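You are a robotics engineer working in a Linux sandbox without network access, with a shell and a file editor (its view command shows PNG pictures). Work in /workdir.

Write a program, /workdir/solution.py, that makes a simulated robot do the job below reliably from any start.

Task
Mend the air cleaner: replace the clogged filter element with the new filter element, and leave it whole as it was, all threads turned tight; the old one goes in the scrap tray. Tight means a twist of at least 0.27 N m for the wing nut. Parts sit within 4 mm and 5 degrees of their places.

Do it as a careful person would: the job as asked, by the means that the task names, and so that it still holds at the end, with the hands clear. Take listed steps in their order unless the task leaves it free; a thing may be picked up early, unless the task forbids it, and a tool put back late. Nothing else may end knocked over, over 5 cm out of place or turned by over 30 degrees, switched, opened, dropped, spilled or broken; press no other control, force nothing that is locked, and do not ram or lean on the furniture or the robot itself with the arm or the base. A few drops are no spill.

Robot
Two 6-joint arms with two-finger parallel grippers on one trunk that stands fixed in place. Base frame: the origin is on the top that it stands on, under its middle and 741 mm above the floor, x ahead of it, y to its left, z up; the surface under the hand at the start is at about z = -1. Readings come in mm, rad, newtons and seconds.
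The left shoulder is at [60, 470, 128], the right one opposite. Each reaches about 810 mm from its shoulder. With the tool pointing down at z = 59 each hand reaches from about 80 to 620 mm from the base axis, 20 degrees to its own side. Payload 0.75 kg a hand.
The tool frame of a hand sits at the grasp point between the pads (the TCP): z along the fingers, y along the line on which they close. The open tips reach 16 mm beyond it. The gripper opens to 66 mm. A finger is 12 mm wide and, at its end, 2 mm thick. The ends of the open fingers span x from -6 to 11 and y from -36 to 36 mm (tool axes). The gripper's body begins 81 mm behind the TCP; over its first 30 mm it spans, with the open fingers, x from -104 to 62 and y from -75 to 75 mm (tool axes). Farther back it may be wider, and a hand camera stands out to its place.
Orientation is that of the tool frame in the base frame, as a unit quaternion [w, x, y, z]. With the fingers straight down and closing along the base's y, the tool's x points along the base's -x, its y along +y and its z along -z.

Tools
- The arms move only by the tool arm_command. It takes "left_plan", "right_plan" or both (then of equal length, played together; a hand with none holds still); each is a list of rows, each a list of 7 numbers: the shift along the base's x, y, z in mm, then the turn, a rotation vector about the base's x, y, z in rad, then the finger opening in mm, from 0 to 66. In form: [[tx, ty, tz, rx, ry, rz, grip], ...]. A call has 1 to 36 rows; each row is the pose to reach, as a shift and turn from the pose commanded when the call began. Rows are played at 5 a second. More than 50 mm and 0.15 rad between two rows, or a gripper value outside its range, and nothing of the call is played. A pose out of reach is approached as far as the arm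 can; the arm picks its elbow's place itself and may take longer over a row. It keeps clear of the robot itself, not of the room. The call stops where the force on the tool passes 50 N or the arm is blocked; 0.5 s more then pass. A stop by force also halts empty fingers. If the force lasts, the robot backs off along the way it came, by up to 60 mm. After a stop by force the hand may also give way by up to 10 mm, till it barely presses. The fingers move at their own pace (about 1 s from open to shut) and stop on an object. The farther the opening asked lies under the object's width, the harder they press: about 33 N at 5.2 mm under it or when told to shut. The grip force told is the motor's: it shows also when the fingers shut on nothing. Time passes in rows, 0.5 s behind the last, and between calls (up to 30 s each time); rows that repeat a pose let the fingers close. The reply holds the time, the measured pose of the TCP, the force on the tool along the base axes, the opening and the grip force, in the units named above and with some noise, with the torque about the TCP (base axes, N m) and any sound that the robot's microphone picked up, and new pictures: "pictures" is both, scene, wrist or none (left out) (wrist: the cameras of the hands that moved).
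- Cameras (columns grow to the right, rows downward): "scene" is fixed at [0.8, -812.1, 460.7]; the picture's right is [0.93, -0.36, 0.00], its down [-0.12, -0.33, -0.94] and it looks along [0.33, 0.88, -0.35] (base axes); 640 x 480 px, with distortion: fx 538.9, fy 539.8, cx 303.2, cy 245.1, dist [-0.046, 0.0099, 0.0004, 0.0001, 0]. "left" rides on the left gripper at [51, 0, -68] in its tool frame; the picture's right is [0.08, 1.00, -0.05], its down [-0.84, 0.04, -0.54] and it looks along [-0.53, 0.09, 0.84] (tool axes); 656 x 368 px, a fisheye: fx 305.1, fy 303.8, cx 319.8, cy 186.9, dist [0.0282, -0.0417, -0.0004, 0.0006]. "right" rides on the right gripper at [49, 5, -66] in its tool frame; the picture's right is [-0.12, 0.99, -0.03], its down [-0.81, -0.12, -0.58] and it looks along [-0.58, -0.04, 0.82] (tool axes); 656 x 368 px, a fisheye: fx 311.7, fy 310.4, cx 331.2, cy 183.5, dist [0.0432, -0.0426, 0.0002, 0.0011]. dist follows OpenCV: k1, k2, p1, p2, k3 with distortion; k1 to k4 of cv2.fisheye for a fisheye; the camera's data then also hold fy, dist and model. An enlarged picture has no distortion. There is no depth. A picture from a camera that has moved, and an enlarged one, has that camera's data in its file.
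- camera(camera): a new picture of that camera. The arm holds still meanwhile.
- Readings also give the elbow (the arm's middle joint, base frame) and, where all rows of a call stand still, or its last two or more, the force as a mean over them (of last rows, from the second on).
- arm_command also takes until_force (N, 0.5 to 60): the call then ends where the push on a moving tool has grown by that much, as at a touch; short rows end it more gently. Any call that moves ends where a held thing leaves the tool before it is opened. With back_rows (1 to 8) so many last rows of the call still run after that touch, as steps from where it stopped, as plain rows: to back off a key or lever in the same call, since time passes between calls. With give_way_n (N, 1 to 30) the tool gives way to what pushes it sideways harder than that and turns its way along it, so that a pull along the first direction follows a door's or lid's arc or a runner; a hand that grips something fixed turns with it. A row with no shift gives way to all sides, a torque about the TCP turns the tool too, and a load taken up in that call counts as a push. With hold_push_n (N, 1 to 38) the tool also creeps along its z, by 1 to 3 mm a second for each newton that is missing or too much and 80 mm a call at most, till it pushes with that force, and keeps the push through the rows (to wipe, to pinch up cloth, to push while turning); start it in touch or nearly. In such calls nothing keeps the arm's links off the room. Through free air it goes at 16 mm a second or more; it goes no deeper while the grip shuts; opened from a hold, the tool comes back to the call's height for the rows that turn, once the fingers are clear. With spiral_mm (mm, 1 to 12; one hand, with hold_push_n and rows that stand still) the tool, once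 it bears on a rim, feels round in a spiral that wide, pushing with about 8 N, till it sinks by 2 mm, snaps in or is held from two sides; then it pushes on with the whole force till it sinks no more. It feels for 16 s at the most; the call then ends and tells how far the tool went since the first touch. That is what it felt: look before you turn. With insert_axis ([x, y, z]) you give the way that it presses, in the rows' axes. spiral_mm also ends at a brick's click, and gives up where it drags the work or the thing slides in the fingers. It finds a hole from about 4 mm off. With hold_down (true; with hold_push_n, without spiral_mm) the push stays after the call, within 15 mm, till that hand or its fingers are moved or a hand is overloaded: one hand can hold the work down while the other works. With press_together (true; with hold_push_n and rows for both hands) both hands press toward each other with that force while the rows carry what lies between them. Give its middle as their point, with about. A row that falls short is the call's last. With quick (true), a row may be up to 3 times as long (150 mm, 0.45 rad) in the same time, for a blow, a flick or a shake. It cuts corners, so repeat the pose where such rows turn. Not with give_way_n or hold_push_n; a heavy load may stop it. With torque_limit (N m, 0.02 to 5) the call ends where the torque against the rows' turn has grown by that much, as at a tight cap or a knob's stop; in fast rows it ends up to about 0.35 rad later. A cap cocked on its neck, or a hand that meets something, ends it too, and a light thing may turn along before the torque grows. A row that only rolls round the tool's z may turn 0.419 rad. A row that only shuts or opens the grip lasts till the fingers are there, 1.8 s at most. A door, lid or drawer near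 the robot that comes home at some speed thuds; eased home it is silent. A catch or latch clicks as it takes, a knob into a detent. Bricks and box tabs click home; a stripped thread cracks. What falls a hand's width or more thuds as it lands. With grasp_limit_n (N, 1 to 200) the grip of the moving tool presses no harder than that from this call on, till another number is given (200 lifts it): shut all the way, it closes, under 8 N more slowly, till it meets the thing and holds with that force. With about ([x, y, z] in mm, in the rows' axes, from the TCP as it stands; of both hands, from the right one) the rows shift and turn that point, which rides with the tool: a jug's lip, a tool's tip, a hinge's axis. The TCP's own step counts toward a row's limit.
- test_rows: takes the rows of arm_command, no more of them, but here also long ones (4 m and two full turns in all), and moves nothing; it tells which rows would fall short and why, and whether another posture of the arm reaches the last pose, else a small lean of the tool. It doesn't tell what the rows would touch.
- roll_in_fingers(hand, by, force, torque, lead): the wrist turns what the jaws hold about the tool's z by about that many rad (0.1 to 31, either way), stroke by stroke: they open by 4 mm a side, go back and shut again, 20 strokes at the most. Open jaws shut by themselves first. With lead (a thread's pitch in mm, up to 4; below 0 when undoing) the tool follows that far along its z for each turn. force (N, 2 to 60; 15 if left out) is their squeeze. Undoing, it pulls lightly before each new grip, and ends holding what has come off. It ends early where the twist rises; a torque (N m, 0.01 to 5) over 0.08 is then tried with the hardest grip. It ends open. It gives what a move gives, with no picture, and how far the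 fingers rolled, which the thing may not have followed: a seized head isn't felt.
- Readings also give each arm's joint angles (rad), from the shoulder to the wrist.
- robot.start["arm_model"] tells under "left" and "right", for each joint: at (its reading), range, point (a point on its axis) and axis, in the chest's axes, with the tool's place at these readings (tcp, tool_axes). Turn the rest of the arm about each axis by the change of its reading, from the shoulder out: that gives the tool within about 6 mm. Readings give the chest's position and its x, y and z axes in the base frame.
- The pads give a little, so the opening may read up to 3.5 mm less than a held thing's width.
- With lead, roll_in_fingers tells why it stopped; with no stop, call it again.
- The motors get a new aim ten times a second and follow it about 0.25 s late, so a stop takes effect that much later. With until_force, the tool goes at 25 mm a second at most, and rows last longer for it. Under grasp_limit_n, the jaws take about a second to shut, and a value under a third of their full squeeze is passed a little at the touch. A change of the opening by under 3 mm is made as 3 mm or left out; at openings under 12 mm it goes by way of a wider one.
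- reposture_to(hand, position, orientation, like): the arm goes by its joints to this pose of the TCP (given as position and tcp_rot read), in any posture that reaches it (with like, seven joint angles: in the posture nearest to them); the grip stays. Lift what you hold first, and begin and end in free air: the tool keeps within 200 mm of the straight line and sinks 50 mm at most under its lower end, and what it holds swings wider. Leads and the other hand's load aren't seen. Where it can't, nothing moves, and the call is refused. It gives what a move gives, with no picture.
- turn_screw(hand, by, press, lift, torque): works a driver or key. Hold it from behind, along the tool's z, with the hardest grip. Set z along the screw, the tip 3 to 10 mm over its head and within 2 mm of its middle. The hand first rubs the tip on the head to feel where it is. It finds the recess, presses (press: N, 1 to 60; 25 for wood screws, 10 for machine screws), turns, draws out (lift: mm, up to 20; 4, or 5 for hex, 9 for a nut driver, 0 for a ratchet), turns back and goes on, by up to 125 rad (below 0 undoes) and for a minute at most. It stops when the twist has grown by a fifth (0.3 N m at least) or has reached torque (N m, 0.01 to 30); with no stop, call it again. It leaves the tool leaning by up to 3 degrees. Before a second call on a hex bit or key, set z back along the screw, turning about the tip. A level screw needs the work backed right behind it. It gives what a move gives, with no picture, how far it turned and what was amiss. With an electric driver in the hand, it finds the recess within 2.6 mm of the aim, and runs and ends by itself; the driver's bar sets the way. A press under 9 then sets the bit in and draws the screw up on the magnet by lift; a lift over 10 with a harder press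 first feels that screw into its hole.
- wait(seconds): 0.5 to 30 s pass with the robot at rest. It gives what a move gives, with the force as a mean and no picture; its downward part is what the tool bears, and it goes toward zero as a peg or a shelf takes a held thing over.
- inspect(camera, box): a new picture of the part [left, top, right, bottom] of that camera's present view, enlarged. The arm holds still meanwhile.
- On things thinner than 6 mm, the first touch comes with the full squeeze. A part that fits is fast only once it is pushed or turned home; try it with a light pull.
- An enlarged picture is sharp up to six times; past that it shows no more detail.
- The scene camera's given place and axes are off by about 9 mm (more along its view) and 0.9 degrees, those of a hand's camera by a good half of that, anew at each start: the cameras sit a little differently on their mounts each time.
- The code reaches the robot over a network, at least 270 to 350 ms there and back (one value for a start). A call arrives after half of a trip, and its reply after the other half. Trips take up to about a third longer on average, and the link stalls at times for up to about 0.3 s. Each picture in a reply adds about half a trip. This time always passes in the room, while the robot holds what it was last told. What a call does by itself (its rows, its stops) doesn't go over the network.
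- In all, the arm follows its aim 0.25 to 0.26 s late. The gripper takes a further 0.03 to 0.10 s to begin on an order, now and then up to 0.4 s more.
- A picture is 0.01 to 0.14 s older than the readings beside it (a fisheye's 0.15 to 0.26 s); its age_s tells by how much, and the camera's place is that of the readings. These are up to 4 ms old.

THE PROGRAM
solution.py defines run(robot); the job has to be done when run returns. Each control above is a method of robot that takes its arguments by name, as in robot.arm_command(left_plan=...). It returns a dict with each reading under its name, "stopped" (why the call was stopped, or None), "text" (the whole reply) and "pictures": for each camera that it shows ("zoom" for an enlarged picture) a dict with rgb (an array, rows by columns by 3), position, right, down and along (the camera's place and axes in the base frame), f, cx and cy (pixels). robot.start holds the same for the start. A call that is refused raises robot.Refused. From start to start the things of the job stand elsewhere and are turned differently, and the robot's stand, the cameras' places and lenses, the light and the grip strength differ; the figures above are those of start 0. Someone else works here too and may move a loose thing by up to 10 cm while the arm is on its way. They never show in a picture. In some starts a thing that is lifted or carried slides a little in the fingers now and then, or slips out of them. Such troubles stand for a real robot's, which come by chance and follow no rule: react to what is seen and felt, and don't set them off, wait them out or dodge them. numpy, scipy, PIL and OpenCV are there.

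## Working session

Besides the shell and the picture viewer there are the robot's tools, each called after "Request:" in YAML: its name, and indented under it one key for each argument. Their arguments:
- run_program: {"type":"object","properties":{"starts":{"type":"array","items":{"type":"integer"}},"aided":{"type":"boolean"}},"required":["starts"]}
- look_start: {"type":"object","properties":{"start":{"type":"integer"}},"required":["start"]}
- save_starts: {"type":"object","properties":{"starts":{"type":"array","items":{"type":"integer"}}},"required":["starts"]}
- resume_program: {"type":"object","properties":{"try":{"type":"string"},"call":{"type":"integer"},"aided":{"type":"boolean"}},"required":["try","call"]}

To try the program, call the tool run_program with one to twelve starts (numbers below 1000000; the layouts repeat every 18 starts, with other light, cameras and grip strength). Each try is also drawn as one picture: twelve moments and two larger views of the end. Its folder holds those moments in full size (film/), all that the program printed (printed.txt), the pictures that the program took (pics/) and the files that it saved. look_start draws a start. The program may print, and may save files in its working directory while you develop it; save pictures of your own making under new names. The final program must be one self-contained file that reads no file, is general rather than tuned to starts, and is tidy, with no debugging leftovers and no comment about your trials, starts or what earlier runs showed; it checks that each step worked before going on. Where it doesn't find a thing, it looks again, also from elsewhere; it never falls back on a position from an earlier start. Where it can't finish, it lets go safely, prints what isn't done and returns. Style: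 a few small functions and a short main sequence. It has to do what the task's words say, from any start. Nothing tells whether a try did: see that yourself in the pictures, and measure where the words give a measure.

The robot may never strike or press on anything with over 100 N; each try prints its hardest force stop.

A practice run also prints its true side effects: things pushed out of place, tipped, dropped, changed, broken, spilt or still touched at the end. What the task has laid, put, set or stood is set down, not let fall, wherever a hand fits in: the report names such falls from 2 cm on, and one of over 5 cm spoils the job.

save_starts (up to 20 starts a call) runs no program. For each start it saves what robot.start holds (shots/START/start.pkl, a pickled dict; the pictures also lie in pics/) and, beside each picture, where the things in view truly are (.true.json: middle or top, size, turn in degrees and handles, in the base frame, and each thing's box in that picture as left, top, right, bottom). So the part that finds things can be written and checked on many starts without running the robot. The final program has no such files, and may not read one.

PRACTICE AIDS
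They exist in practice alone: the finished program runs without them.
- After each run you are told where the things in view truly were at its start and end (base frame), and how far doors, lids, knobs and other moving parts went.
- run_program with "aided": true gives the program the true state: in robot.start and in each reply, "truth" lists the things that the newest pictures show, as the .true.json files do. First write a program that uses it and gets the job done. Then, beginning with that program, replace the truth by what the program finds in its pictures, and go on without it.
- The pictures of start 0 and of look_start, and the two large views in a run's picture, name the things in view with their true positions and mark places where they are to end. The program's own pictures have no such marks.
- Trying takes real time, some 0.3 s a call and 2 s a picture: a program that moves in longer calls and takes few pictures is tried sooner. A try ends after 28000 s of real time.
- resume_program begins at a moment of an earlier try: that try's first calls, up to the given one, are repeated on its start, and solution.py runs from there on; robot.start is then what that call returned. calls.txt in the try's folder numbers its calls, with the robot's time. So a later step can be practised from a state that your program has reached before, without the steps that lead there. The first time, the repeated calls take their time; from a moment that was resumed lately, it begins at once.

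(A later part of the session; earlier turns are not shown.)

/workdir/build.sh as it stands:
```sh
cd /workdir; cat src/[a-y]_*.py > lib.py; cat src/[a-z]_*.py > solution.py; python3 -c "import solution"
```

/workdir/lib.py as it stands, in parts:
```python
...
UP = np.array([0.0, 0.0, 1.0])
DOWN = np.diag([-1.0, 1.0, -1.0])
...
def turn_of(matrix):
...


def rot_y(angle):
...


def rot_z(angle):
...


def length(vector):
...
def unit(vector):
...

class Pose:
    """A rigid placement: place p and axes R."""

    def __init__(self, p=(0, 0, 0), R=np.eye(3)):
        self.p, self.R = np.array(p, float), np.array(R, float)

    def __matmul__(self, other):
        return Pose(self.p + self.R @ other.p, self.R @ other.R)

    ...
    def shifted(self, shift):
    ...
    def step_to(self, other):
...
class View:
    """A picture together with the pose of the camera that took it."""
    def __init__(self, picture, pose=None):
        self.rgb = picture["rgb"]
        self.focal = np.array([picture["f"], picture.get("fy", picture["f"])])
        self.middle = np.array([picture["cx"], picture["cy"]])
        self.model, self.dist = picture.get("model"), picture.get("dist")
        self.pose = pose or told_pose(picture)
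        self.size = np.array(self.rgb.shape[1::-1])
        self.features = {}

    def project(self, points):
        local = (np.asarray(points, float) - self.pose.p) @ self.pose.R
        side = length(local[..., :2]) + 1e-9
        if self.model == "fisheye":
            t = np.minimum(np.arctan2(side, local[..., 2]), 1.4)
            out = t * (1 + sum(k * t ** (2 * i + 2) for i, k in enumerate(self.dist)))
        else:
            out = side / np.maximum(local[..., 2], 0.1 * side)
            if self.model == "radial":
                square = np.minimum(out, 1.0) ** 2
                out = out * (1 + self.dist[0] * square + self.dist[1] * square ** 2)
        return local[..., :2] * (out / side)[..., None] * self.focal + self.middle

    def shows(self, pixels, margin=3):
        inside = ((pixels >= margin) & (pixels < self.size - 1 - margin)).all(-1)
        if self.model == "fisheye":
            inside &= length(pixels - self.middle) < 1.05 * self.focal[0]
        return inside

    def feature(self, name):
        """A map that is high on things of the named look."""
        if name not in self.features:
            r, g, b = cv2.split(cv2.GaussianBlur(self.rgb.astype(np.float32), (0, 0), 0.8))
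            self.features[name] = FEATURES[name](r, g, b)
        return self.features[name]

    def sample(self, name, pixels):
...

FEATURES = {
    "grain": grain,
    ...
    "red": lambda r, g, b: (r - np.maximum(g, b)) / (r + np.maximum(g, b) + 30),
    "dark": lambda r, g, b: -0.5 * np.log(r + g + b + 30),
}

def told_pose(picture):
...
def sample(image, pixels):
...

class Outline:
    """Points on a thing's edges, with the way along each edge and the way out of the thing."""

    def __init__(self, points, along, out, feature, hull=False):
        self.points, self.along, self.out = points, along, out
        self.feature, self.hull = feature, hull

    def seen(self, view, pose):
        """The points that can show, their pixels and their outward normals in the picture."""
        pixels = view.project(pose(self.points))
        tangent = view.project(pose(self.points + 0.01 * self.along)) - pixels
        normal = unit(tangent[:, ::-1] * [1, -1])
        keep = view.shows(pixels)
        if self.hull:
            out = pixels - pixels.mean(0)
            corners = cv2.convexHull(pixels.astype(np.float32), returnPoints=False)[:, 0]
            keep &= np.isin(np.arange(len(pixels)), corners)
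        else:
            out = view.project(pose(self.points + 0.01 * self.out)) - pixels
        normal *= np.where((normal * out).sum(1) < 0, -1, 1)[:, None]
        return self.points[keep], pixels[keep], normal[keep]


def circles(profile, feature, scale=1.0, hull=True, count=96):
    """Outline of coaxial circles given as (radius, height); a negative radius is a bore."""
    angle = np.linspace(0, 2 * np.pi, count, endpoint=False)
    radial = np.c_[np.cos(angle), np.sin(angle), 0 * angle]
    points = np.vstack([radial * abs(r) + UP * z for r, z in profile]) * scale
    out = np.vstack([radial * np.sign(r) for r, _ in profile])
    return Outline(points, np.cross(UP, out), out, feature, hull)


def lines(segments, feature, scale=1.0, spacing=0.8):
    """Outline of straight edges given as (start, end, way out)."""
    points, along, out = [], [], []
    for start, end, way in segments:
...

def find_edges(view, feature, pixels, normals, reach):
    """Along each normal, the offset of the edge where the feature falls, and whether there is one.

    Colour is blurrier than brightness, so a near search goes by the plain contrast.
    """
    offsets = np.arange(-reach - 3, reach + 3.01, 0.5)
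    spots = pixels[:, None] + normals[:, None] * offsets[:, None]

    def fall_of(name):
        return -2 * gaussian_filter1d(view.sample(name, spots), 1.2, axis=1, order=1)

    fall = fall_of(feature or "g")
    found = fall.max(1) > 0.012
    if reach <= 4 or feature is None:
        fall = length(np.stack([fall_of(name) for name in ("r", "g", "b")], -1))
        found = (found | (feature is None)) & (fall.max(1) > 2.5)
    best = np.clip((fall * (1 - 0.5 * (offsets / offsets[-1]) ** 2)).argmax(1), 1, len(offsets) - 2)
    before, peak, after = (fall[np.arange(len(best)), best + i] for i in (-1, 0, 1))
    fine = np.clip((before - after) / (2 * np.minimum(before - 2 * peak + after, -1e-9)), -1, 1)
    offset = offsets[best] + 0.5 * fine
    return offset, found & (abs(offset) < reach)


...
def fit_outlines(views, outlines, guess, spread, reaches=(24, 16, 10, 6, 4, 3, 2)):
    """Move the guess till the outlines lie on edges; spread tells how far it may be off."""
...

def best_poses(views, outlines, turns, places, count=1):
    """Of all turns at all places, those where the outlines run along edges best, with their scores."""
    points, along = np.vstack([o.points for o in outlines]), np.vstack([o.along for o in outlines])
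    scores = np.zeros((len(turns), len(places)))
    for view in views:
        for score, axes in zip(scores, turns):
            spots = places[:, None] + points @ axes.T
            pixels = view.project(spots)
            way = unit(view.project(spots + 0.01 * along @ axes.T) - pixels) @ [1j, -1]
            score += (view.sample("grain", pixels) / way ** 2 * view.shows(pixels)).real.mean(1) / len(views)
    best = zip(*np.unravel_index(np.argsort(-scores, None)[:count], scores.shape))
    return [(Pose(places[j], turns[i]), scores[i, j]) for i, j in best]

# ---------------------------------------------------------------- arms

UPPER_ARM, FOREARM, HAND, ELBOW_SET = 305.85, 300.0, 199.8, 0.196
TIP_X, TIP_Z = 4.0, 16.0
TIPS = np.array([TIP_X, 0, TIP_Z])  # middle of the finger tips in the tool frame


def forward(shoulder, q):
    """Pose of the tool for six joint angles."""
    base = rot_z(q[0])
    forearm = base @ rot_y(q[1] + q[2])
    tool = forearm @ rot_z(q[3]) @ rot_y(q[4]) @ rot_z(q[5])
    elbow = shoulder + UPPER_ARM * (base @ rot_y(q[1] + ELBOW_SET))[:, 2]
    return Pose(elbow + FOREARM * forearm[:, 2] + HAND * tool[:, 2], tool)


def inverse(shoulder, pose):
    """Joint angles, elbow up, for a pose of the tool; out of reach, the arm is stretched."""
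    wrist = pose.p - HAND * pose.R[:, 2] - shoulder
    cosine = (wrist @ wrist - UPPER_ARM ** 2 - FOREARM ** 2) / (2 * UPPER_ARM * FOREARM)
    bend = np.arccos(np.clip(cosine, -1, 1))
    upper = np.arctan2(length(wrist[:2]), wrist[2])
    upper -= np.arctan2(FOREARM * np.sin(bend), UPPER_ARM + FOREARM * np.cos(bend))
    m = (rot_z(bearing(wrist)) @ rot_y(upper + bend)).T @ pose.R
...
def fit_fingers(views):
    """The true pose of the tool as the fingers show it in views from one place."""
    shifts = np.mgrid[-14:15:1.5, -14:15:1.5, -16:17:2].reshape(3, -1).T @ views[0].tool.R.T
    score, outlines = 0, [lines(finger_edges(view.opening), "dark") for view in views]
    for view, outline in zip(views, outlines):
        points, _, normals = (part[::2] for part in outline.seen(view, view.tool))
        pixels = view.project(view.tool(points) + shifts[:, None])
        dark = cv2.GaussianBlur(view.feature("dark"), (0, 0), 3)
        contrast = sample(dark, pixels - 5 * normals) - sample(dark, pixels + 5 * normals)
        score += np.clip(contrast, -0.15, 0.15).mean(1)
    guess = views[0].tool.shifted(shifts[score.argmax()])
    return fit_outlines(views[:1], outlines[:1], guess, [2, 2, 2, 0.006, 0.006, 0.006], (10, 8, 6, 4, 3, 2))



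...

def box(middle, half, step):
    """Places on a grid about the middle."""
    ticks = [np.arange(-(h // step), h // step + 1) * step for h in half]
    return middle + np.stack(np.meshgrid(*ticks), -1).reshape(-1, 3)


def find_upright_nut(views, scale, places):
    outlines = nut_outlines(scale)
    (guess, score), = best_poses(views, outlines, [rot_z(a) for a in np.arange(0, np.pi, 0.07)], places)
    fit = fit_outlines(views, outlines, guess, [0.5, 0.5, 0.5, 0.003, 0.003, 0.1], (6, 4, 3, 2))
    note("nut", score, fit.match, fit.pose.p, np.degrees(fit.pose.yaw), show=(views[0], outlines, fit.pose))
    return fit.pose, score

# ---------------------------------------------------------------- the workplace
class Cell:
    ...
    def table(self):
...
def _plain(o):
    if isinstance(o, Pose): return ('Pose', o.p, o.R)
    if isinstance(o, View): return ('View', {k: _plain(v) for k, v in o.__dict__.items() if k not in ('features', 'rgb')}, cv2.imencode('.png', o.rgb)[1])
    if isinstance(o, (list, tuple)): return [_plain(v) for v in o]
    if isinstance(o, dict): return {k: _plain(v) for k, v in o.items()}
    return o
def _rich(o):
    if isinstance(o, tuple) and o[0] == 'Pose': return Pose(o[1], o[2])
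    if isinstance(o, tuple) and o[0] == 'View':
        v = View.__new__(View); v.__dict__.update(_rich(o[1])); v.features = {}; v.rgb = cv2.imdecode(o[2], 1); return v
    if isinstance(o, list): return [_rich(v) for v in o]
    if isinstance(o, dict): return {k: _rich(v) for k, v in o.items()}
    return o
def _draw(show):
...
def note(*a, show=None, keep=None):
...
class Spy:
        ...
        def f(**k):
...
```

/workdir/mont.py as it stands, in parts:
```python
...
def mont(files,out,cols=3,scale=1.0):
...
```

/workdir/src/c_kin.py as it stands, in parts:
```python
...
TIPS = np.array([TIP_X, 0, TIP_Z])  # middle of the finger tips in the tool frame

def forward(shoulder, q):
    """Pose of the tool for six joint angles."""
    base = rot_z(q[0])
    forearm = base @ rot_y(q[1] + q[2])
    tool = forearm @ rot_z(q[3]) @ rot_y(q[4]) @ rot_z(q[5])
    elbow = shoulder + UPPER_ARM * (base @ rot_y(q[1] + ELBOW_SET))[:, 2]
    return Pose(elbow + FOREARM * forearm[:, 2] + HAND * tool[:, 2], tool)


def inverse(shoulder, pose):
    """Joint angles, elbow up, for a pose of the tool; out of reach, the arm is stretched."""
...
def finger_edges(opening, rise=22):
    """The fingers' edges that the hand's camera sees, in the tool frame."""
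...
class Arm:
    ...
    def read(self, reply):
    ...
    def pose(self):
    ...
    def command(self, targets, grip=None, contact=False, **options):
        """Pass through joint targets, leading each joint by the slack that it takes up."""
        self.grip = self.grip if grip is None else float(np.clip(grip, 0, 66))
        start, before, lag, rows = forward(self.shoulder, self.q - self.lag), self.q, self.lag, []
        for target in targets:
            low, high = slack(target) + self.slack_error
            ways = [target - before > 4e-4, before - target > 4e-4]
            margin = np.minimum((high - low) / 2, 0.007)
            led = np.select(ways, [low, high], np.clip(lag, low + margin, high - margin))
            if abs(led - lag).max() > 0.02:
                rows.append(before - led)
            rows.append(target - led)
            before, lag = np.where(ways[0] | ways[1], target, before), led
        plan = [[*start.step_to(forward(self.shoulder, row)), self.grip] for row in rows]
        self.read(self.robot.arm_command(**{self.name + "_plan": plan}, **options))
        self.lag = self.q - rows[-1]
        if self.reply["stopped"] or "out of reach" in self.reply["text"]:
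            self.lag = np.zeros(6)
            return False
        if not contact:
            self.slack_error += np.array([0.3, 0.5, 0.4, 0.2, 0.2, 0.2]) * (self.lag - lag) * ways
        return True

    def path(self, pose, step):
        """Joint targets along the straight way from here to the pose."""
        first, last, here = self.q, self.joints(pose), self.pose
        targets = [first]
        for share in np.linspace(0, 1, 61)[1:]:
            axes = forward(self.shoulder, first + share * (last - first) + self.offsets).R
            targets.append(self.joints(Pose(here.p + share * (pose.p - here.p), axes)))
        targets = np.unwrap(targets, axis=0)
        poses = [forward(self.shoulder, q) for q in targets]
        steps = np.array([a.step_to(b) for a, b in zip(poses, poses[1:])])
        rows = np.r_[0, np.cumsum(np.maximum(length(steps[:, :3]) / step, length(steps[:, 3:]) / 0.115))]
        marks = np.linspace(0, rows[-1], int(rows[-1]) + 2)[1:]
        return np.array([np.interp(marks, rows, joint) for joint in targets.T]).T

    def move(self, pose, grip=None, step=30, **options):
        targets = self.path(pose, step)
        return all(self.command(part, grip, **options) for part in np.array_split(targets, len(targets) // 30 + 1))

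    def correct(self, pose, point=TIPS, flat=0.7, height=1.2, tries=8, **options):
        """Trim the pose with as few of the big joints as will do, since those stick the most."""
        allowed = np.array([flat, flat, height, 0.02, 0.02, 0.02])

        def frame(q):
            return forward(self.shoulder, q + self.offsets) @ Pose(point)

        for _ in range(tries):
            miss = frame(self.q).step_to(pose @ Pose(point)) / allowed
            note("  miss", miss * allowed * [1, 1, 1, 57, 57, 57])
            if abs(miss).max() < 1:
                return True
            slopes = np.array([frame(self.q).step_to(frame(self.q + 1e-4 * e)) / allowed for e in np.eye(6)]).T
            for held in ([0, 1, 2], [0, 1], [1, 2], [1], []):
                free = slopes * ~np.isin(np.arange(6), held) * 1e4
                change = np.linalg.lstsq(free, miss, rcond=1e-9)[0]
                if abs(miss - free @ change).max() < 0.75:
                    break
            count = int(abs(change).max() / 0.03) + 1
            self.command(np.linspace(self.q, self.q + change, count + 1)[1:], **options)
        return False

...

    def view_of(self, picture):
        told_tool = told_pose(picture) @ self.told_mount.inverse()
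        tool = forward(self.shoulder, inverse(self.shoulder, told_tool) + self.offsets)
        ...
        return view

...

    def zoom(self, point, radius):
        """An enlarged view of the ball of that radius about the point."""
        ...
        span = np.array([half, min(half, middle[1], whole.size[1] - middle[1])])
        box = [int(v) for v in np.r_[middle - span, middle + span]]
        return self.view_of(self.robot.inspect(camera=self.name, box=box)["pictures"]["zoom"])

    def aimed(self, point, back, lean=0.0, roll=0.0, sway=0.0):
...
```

```bash
cd /workdir; python3 - <<'E'
p='src/b_see.py'; s=open(p).read()
s=s.replace('''        else:
            out = side / np.maximum(local[..., 2], 0.1 * side)
            if self.model == "radial":
                square = np.minimum(out, 1.0) ** 2
                out = out * (1 + self.dist[0] * square + self.dist[1] * square ** 2)
''','''        else:
            out = side / np.maximum(local[..., 2], 0.1 * side)
''')
a=s.index('    def shows('); b=s.index('    def feature(')
s=s[:a]+'''    def hide(self, points):
        """Mark what lies behind the hull of these points as unseen."""
        cv2.fillConvexPoly(self.clear, cv2.convexHull(self.project(points).astype(np.int32)), 0)

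    def shows(self, pixels):
        column, row = np.moveaxis(np.clip(pixels, 0, self.size - 1).astype(int), -1, 0)
        return self.clear[row, column] > 0

    def reduced(self, factor):
        """The same view with fewer pixels."""
        size = tuple(int(n // factor) for n in self.size)
        share = size[0] / self.size[0]
        cx, cy = (self.middle + 0.5) * share - 0.5
        rgb = cv2.resize(self.rgb, size, interpolation=cv2.INTER_AREA)
        view = View({"rgb": rgb, "f": self.focal[0] * share, "cx": cx, "cy": cy}, self.pose)
        view.clear &= cv2.resize(self.clear, size)
        return view

'''+s[b:]
s=s.replace('''        self.features = {}
''','''        self.clear = np.pad(np.ones(self.size[::-1] - 6, np.uint8), 3)
        self.features = {}
''')
s=s.replace('''    "dark": lambda r, g, b: -0.5 * np.log(r + g + b + 30),
''','''    "dark": lambda r, g, b: -0.5 * above_median(np.log(np.max([r, g, b], 0) + 10)),
    "clutter": clutter,
''')
s=s.replace('''FEATURES = {''','''def above_median(image):
    return image - np.median(image)


def clutter(*channels):
    """Over 1 where the picture is too coloured, too dark or too bright to show the bare table."""
    r, g, b = (np.log(c + 15) for c in channels)
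    colour = np.hypot(above_median(r - g), above_median(b - g))
    return np.max([colour / 0.25, above_median(g) / 0.33, above_median(-g) / 0.6], 0)


FEATURES = {''')
a=s.index('class Outline'); b=s.index('def circles')
s=s[:a]+'''class Outline:
    """Points on a thing's edges, with the way along each edge and the way out of the thing.

    Of a hull, only the points on the silhouette count. With faces (the normals of the two
    faces that meet in each point), a point counts where one of them is turned to the camera.
    """

    def __init__(self, points, along, out, feature=None, hull=False, faces=None, sharp=True):
        self.points, self.along, self.out = points, along, out
        self.feature, self.hull, self.faces, self.sharp = feature, hull, faces, sharp

    def facing(self, view, pose):
        if self.faces is None:
            return np.ones(len(self.points), bool)
        sight = pose.inverse()(view.pose.p) - self.points
        first, second = ((self.faces * sight[:, None]).sum(2) > 0).T
        return (first != second) | (first & self.sharp)

    def seen(self, view, pose):
        """The points that can show, their pixels and their outward normals in the picture."""
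        pixels = view.project(pose(self.points))
        tangent = view.project(pose(self.points + 0.01 * self.along)) - pixels
        normal = unit(tangent[:, ::-1] * [1, -1])
        keep = view.shows(pixels) & self.facing(view, pose)
        if self.hull:
            out = pixels - pixels.mean(0)
            corners = cv2.convexHull(pixels.astype(np.float32), returnPoints=False)[:, 0]
            keep &= np.isin(np.arange(len(pixels)), corners)
        else:
            out = view.project(pose(self.points + 0.01 * self.out)) - pixels
        normal *= np.where((normal * out).sum(1) < 0, -1, 1)[:, None]
        return self.points[keep], pixels[keep], normal[keep]


'''+s[b:]
s=s.replace('''def find_edges(''','''def prism(corners, depth, scale, spacing=1.3):
    """Outline of a prism with rounded sides; its corners run counter-clockwise about depth."""
    corners, depth = np.array(corners, float), np.array(depth, float)
    sides = np.roll(corners, -1, 0) - corners
    normals, axis = unit(np.cross(sides, depth)), unit(depth)
    rows = []
    for corner, side, normal, before in zip(corners, sides, normals, np.roll(normals, 1, 0)):
        for start, run, other in ((corner, side, -axis), (corner + depth, side, axis), (corner, depth, before)):
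            count = max(1, round(length(run) / spacing))
            rows += [(start + run * (i + 0.5) / count, unit(run), normal, (normal, other), run is side)
                     for i in range(count)]
    points, along, out, faces, sharp = map(np.array, zip(*rows))
    return Outline(points * scale, along, out, faces=faces, sharp=sharp)


def find_edges(''')
a=s.index('def best_poses')
s=s[:a]+'''def best_poses(views, outlines, turns, places, count=1):
    """Of all turns at all places, those where the outlines run along edges best, with their scores."""
    scores = np.zeros((len(turns), len(places)))
    for view in views:
        for score, axes in zip(scores, turns):
            facing = [o.facing(view, Pose(places.mean(0), axes)) for o in outlines]
            points = np.vstack([o.points[keep] for o, keep in zip(outlines, facing)]) @ axes.T
            along = np.vstack([o.along[keep] for o, keep in zip(outlines, facing)]) @ axes.T
            middle = places.mean(0) + points
            normal = unit(view.project(middle + 0.01 * along) - view.project(middle)) @ [1j, -1]
            pixels = view.project(places[:, None] + points)
            score += (view.sample("grain", pixels) * normal.conj() ** 2 * view.shows(pixels)).real.mean(1)
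    best = zip(*np.unravel_index(np.argsort(-scores, None)[:count], scores.shape))
    return [(Pose(places[j], turns[i]), scores[i, j] / len(views)) for i, j in best]


def evidence(views, feature, level, points):
    """For each point, from 1 where the views show the feature to -1 where they don't; 0 if unseen."""
    votes, seen = 0, 0
    for view in views:
        pixels = view.project(points)
        known = view.shows(pixels)
        votes += known * np.clip((view.sample(feature, pixels) - level) / 0.04, -1, 1)
        seen += known
    return votes / np.maximum(seen, 1)


def best_place(views, places, feature, level, inside, outside):
    """The place where the points inside show the feature and those outside don't, and its score."""
    scores = np.array([sign * evidence(views, feature, level, places[:, None] + points).mean(1)
                       for points, sign in ((inside, 1), (outside, -1))])
    total = scores.mean(0) + scores.min(0)
    best = total.argmax()
    alike = (total > total[best] - 0.02) & (length(places - places[best]) < length(inside[:, :2]).max())
    return places[alike].mean(0), scores[:, best].min()
'''
open(p,'w').write(s)

p='src/a_base.py'; s=open(p).read()
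s=s.replace('''class Pose:''','''def box(middle, half, step):
    """Places on a grid about the middle."""
    ticks = [np.arange(-int(h / step), int(h / step) + 1) * step for h in half]
    return middle + np.stack(np.meshgrid(*ticks), -1).reshape(-1, 3)


def rings(profile, count=16):
    """Points on coaxial circles given as (radius, height)."""
    angles = np.linspace(0, 2 * np.pi, count, endpoint=False)
    return np.array([(r * np.cos(a), r * np.sin(a), z) for r, z in profile for a in angles])


class Pose:''')
open(p,'w').write(s)

p='src/c_kin.py'; s=open(p).read()
s=s.replace('''        start, before, lag, rows = forward(self.shoulder, self.q - self.lag), self.q, self.lag, []
''','''        before, lag, rows = self.q, self.lag, []
''')
a=s.index('        plan = [[*start'); b=s.index('    def path(')
s=s[:a]+'''        if not all(self.play(part, **options) for part in np.array_split(rows, len(rows) // 36 + 1)):
            return False
        if not contact:
            self.slack_error += np.array([0.3, 0.5, 0.4, 0.2, 0.2, 0.2]) * (self.lag - lag) * ways
        return True

    def play(self, rows, **options):
        """Send joint commands; False if the call was cut short."""
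        start = forward(self.shoulder, self.q - self.lag)
        plan = [[*start.step_to(forward(self.shoulder, row)), self.grip] for row in rows]
        self.read(self.robot.arm_command(**{self.name + "_plan": plan}, **options))
        whole = not self.reply["stopped"] and "out of reach" not in self.reply["text"]
        self.lag = (self.q - rows[-1]) * whole
        return whole

'''+s[b:]
s=s.replace('''        targets = self.path(pose, step)
        return all(self.command(part, grip, **options) for part in np.array_split(targets, len(targets) // 30 + 1))
''','''        return self.command(self.path(pose, step), grip, **options)
''')
a=s.index('    def view_of('); b=s.index('    def zoom(')
s=s[:a]+s[b:]
s=s.replace('''        box = [int(v) for v in np.r_[middle - span, middle + span]]
        return self.view_of(self.robot.inspect(camera=self.name, box=box)["pictures"]["zoom"])
''','''        frame = [int(v) for v in np.r_[middle - span, middle + span]]
        picture = self.robot.inspect(camera=self.name, box=frame)["pictures"]["zoom"]
        told_tool = told_pose(picture) @ self.told_mount.inverse()
        tool = forward(self.shoulder, inverse(self.shoulder, told_tool) + self.offsets)
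        view = View(picture, tool @ self.mount)
        view.tool, view.opening = tool, self.opening
        for side in (1, -1) if masked else ():
            view.hide(tool((FINGER + [0, self.opening / 2, 0]) * [1, side, 1]))
        return view
''').replace("def zoom(self, point, radius):","def zoom(self, point, radius, masked=True):")
s=s.replace('''

def forward(''','''PADS = TIPS - [0, 0, 4]
FINGER = np.array([(10, 0, 17), (10, 3, 17), (-2, 0, 17), (-30, 6, -55), (-30, 45, -55), (19, 36, -28),
                   (24, 48, -50)])


def forward(''',1)
s=s.replace('''            note("  miss", miss * allowed * [1, 1, 1, 57, 57, 57])
            if abs(miss).max() < 1:
''','''            if abs(miss).max() < 1 or _ == tries - 1: note("  corrected", _, miss * allowed * [1, 1, 1, 57, 57, 57])
            if abs(miss).max() < 1:
''')
open(p,'w').write(s)
p='src/y_debug.py'; s=open(p).read()
s=s.replace("('features', 'rgb')}, cv2.imencode('.png', o.rgb)[1])","('features', 'rgb', 'clear')}, cv2.imencode('.jpg', o.rgb, [1, 97, cv2.IMWRITE_JPEG_SAMPLING_FACTOR, cv2.IMWRITE_JPEG_SAMPLING_FACTOR_444])[1], cv2.imencode('.png', o.clear)[1])")
s=s.replace("v.rgb = cv2.imdecode(o[2], 1); return v","v.rgb = cv2.imdecode(o[2], 1); v.clear = cv2.imdecode(o[3], 0) if len(o) > 3 else np.pad(np.ones(v.size[::-1] - 6, np.uint8), 3); return v")
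open(p,'w').write(s)
E
cat > src/d_find.py <<'E'


# ---------------------------------------------------------------- the parts

# Design units. Heights on the cleaner count from the top of its lid; circles are (radius, height).
CLEANER = [(57, -57), (62.05, -45.3), (61, -24), (59.1, -15.2)]
WASHER = [(12, 0.6), (12, 7.9)]
WING = [(5.8, 8.6), (9.5, 16.8), (10.8, 17.6), (14.8, 17.6), (16.1, 16.5), (16.7, 11.5), (11, 2.5), (6.3, 1.3)]
STUD_TIP, THREAD_START, TABLE = 14.0, 12.0, -119.7
USUAL_SCALE = 1.17


class Part:
    """A round part with its origin at its foot; pose is where it was last known to be."""

    def __init__(self, name, scale, seat, size, grasp, outlines, feature=None, inside=(), outside=()):
        self.name, self.seat, self.outlines, self.feature = name, seat, outlines, feature
        self.radius, self.height = scale * np.array(size)
        self.grasp_offset, self.grasp_height, self.width = scale * np.array(grasp)
        self.inside, self.outside = scale * rings(inside), scale * rings(outside)
        self.pose = None

    def spot(self, views, places):
        """The likeliest of the places, and a score that is over 0.3 if the part seems to be there."""
        return best_place(views, places, self.feature, 0.15, self.inside, self.outside)

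    def fit(self, views, guess, spread):
        return fit_outlines(views, self.outlines, guess, spread, (36, 24, 16, 10, 6, 4, 3, 2))

    def measure(self, views, around):
        """The part's pose in close views of where it lies."""
        place, _ = self.spot(views, box(around, (self.radius / 2 + 15,) * 2 + (0,), self.radius / 12))
        return self.fit(views, Pose(place), [8, 8, 8, 0.1, 0.1, 1e-3])


class Nut(Part):
    """The wing nut; it mirrors what is near, so it is known by its edges alone."""

    def __init__(self, scale):
        bore = circles([(-2.94, 8.1), (-2.94, 0.6)], None, scale, False, 20)
        bore.faces = np.repeat([(UP, UP), (-UP, -UP)], 20, 0)
        hub = prism(rings([(6.5, 0.3)], 30), (0, 0, 8.1), scale)
        wings = [prism([(end * r, -1.7 * end, z) for r, z in WING], (0, 3.4 * end, 0), scale) for end in (1, -1)]
        super().__init__("wing nut", scale, 8, (17, 17.6), (0, 5, 12), [bore, hub, *wings])

    def measure(self, views, around):
        turns = [rot_z(a) for a in np.arange(0, np.pi, 0.16)]
        coarse = [view.reduced(4) for view in views]
        (rough, _), = best_poses(coarse, self.outlines, turns, box(around, (10, 10, 4), 2))
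        turns = [rot_z(a) @ rough.R for a in np.arange(-0.12, 0.13, 0.06)]
        (guess, score), = best_poses([view.reduced(2) for view in views], self.outlines, turns,
                                     box(rough.p, (2, 2, 3), 1))
        fit = fit_outlines(views, self.outlines, guess, [1, 1, 1, 0.01, 0.01, 0.1], (6, 4, 3, 2))
        fit.match = score
        return fit


def make_parts(scale):
    def element(name, feature, inner):
        outlines = [circles([(54.3, 35.5)], feature, scale, False), circles([(-39.6, 35.5)], inner, scale, False)]
        return Part(name, scale, -53.5, (54.3, 35.5), (47, 24, 14), outlines, feature,
                    [(43, 35.5), (51, 35.5)], [(28, 35.5), (61, 35.5), (70, 35.5)])

    washer = Part("sealing washer", scale, 0, (12, 8), (0, 5, 23),
                  [circles(WASHER, "red", scale, count=48), circles([(-2.9, 8)], None, scale, False, 24)],
                  "red", [(6, 8), (10, 8)], [(17, 4), (21, 4)])
    lid = Part("lid", scale, -24, (61, 24), (0, 16.5, 40),
               [circles([(61, 0), (59.1, 8.8)], "blue", scale),
                circles([(18.5, 24.2), (-2.9, 24.2)], None, scale, False, 24)],
               "blue", [(26, 11), (42, 10), (56, 9)], [(68, 4), (78, 4)])
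    return Nut(scale), washer, lid, element("clogged element", "dark", None), element("new element", "red", "red")


def fit_fingers(views):
    """The true pose of the tool as the fingers show it in views from one place."""
    shifts = box(0, (14, 14, 16), 1.6) @ views[0].tool.R.T
    score, outlines = 0, [lines(finger_edges(view.opening), "dark") for view in views]
    for view, outline in zip(views, outlines):
        points, _, normals = (part[::2] for part in outline.seen(view, view.tool))
        pixels = view.project(view.tool(points) + shifts[:, None])
        dark = cv2.GaussianBlur(view.feature("dark"), (0, 0), 3)
        contrast = sample(dark, pixels - 5 * normals) - sample(dark, pixels + 5 * normals)
        score += np.clip(contrast, -0.15, 0.15).mean(1)
    guess = views[0].tool.shifted(shifts[score.argmax()])
    return fit_outlines(views[:1], outlines[:1], guess, [2, 2, 2, 0.006, 0.006, 0.006], (10, 8, 6, 4, 3, 2))
E
cat > dbg.py <<'E'
from lib import *
from lib import _rich, _draw
import pickle, mont, glob, time
def loads(pat): return [_rich(pickle.load(open(f,'rb'))) for f in sorted(glob.glob('runs/'+pat+'.pkl'))]
def mask(v):
    for side in (1,-1): v.hide(v.tool((FINGER+[0,v.opening/2,0])*[1,side,1]))
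    return v
def draw(v,outs,pose):
    im=_draw((v,outs,pose)); im[(v.clear==0)]//=2; return im
E
sh build.sh; cat > t1.py <<'E'
from dbg import *
def V(n): return [mask(d['data']['view']) for d in loads(f'013_start13/dbg/*_{n}')]
c=loads('013_start13/dbg/*_nut')[0]['cell']; s=c['scale']; top=c['top']; tab=top[2]+TABLE*s
nut,washer,lid,old,new=make_parts(s); ims=[]
for part,n,p in ((nut,'nut',[330,-290,tab]),(washer,'washer_seat',top),(washer,'washer_table',[270,-400,tab]),(lid,'lid_seat',top-24*s*UP),(lid,'lid_table',[330,-520,tab]),(old,'clogged_seat',top-53.5*s*UP),(old,'clogged_table',[200,150,tab]),(new,'new',[291,294,tab])):
    v=V(n); t=time.time(); f=part.measure(v,np.array(p,float)); print(n,f.pose.p-p,np.degrees(f.pose.tilt).round(1),round(f.match,2),round(time.time()-t,2)); ims.append(draw(v[0],part.outlines,f.pose))
for part,n in ((washer,'washer'),(lid,'lid'),(old,'clogged')):
    G=loads(f'013_start13/dbg/*_{n}_held')[0]['data']['keep']
    for w in ('gripped','held'):
        v=V(n+'_'+w); g=v[0].tool@G.inverse(); f=part.fit(v,g,[4,4,4,.1,.1,.1]); print(n,w,f.pose.p-top-part.seat*s*UP,(v[0].tool.inverse()@f.pose).p,np.degrees(f.pose.tilt).round(1),round(f.match,2))
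    ims.append(draw(v[0],part.outlines,f.pose))
for d in loads('012_start13/dbg/*_held'):
    v=mask(d['data']['view']); 
    turns=[rot_y(b)@DOWN@rot_z(a) for a in np.arange(-.08,.09,.04) for b in np.arange(-.3,.31,.05)]
    (g,sc),=best_poses([v],nut.outlines,turns,box([4,0,19],(5,.6,4),.6)); f=fit_outlines([v],nut.outlines,g,[2,1,2,.02,.1,.1],(6,4,3,2))
    print(round(sc,2),g.p,np.degrees(turn_of(g.R@DOWN)),f.pose.p,np.degrees(turn_of(f.pose.R@DOWN)))
    if len(ims)<12: ims.append(draw(v,nut.outlines,f.pose))
mont.mont(ims,'/tmp/m.jpg',4,.6)
E
python3 t1.py
```

```text
nut [-0.52  0.39 -0.99] 0.1 0.55 0.73
washer_seat [-0.31  0.6   0.15] 1.7 0.56 0.08
washer_table [-3.2  -0.37 -1.88] 1.9 0.8 0.08
lid_seat [0.79 0.4  0.14] 0.3 0.86 0.08
lid_table [ 3.12 -1.31 -1.89] 0.4 0.85 0.07
clogged_seat [ 0.26 -0.66  0.38] 0.3 0.74 0.08
clogged_table [ 0.87  1.33 -1.8 ] 0.3 0.83 0.08
new [ 4.99 -1.18 -0.62] 0.3 0.85 0.07
washer gripped [ 1.07  1.07 -1.68] [ 3.16 -0.26 19.15] 3.1 0.7
washer held [ -0.22   1.73 108.34] [ 2.9  -0.2  19.56] 5.2 1.0
lid gripped [-1.    0.32 -0.05] [ 4.53 -0.1  31.51] 0.3 0.8
lid held [ -3.38  -0.14 107.19] [ 4.66 -0.06 31.68] 1.1 0.89
clogged gripped [ 1.48 -0.54  1.11] [  3.36 -57.47  41.38] 1.6 0.63
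clogged held [  4.45  -7.19 108.04] [  3.46 -57.28  41.25] 17.3 0.65
0.47 [ 5.2  0.  17.8] [0.   2.86 0.  ] [ 4.29 -0.11 18.1 ] [0.22 0.57 0.66]
0.55 [ 3.4  0.  19.6] [ 0. -0.  0.] [ 3.54 -0.17 19.34] [0.42 0.46 0.31]
0.54 [ 2.8  0.  20.2] [ 0. -0.  0.] [ 3.38 -0.07 19.34] [-0.03  0.14  0.52]
0.48 [ 7.6  0.  15.4] [0.   5.73 0.  ] [ 6.91 -0.19 16.29] [ 0.44  6.24 -0.81]
0.52 [ 4.  0. 19.] [ 0. -0.  0.] [ 3.8  -0.13 19.29] [0.15 0.95 0.21]
0.46 [ 1.   0.6 21.4] [  0.   -11.46   0.  ] [ 0.75  0.42 21.27] [  0.   -10.89   0.98]
0.45 [ 8.8 -0.6 20.8] [0.   5.73 0.  ] [ 8.35 -0.62 21.31] [-0.18  5.31 -0.28]
0.48 [ 8.2 -0.6 22.6] [ 0.   14.32  0.  ] [ 8.02 -0.33 22.82] [ 0.56 12.79 -0.54]
0.49 [ 7.   0.  22.6] [ 0. -0.  0.] [ 6.43 -0.15 23.34] [-0.    0.14  0.05]
0.35 [ 6.4  0.6 22.6] [  0.   -17.19   0.  ] [ 6.34  0.93 22.17] [ -0.07 -17.19  -0.23]
0.46 [ 6.4 -0.6 22.6] [ -0.34 -17.19   2.27] [ 6.5  -0.63 22.63] [ -0.31 -18.48   1.51]
0.52 [ 8.2 -0.6 22.6] [0.   8.59 0.  ] [ 8.17 -0.41 22.77] [ 0.52  8.91 -1.19]
```

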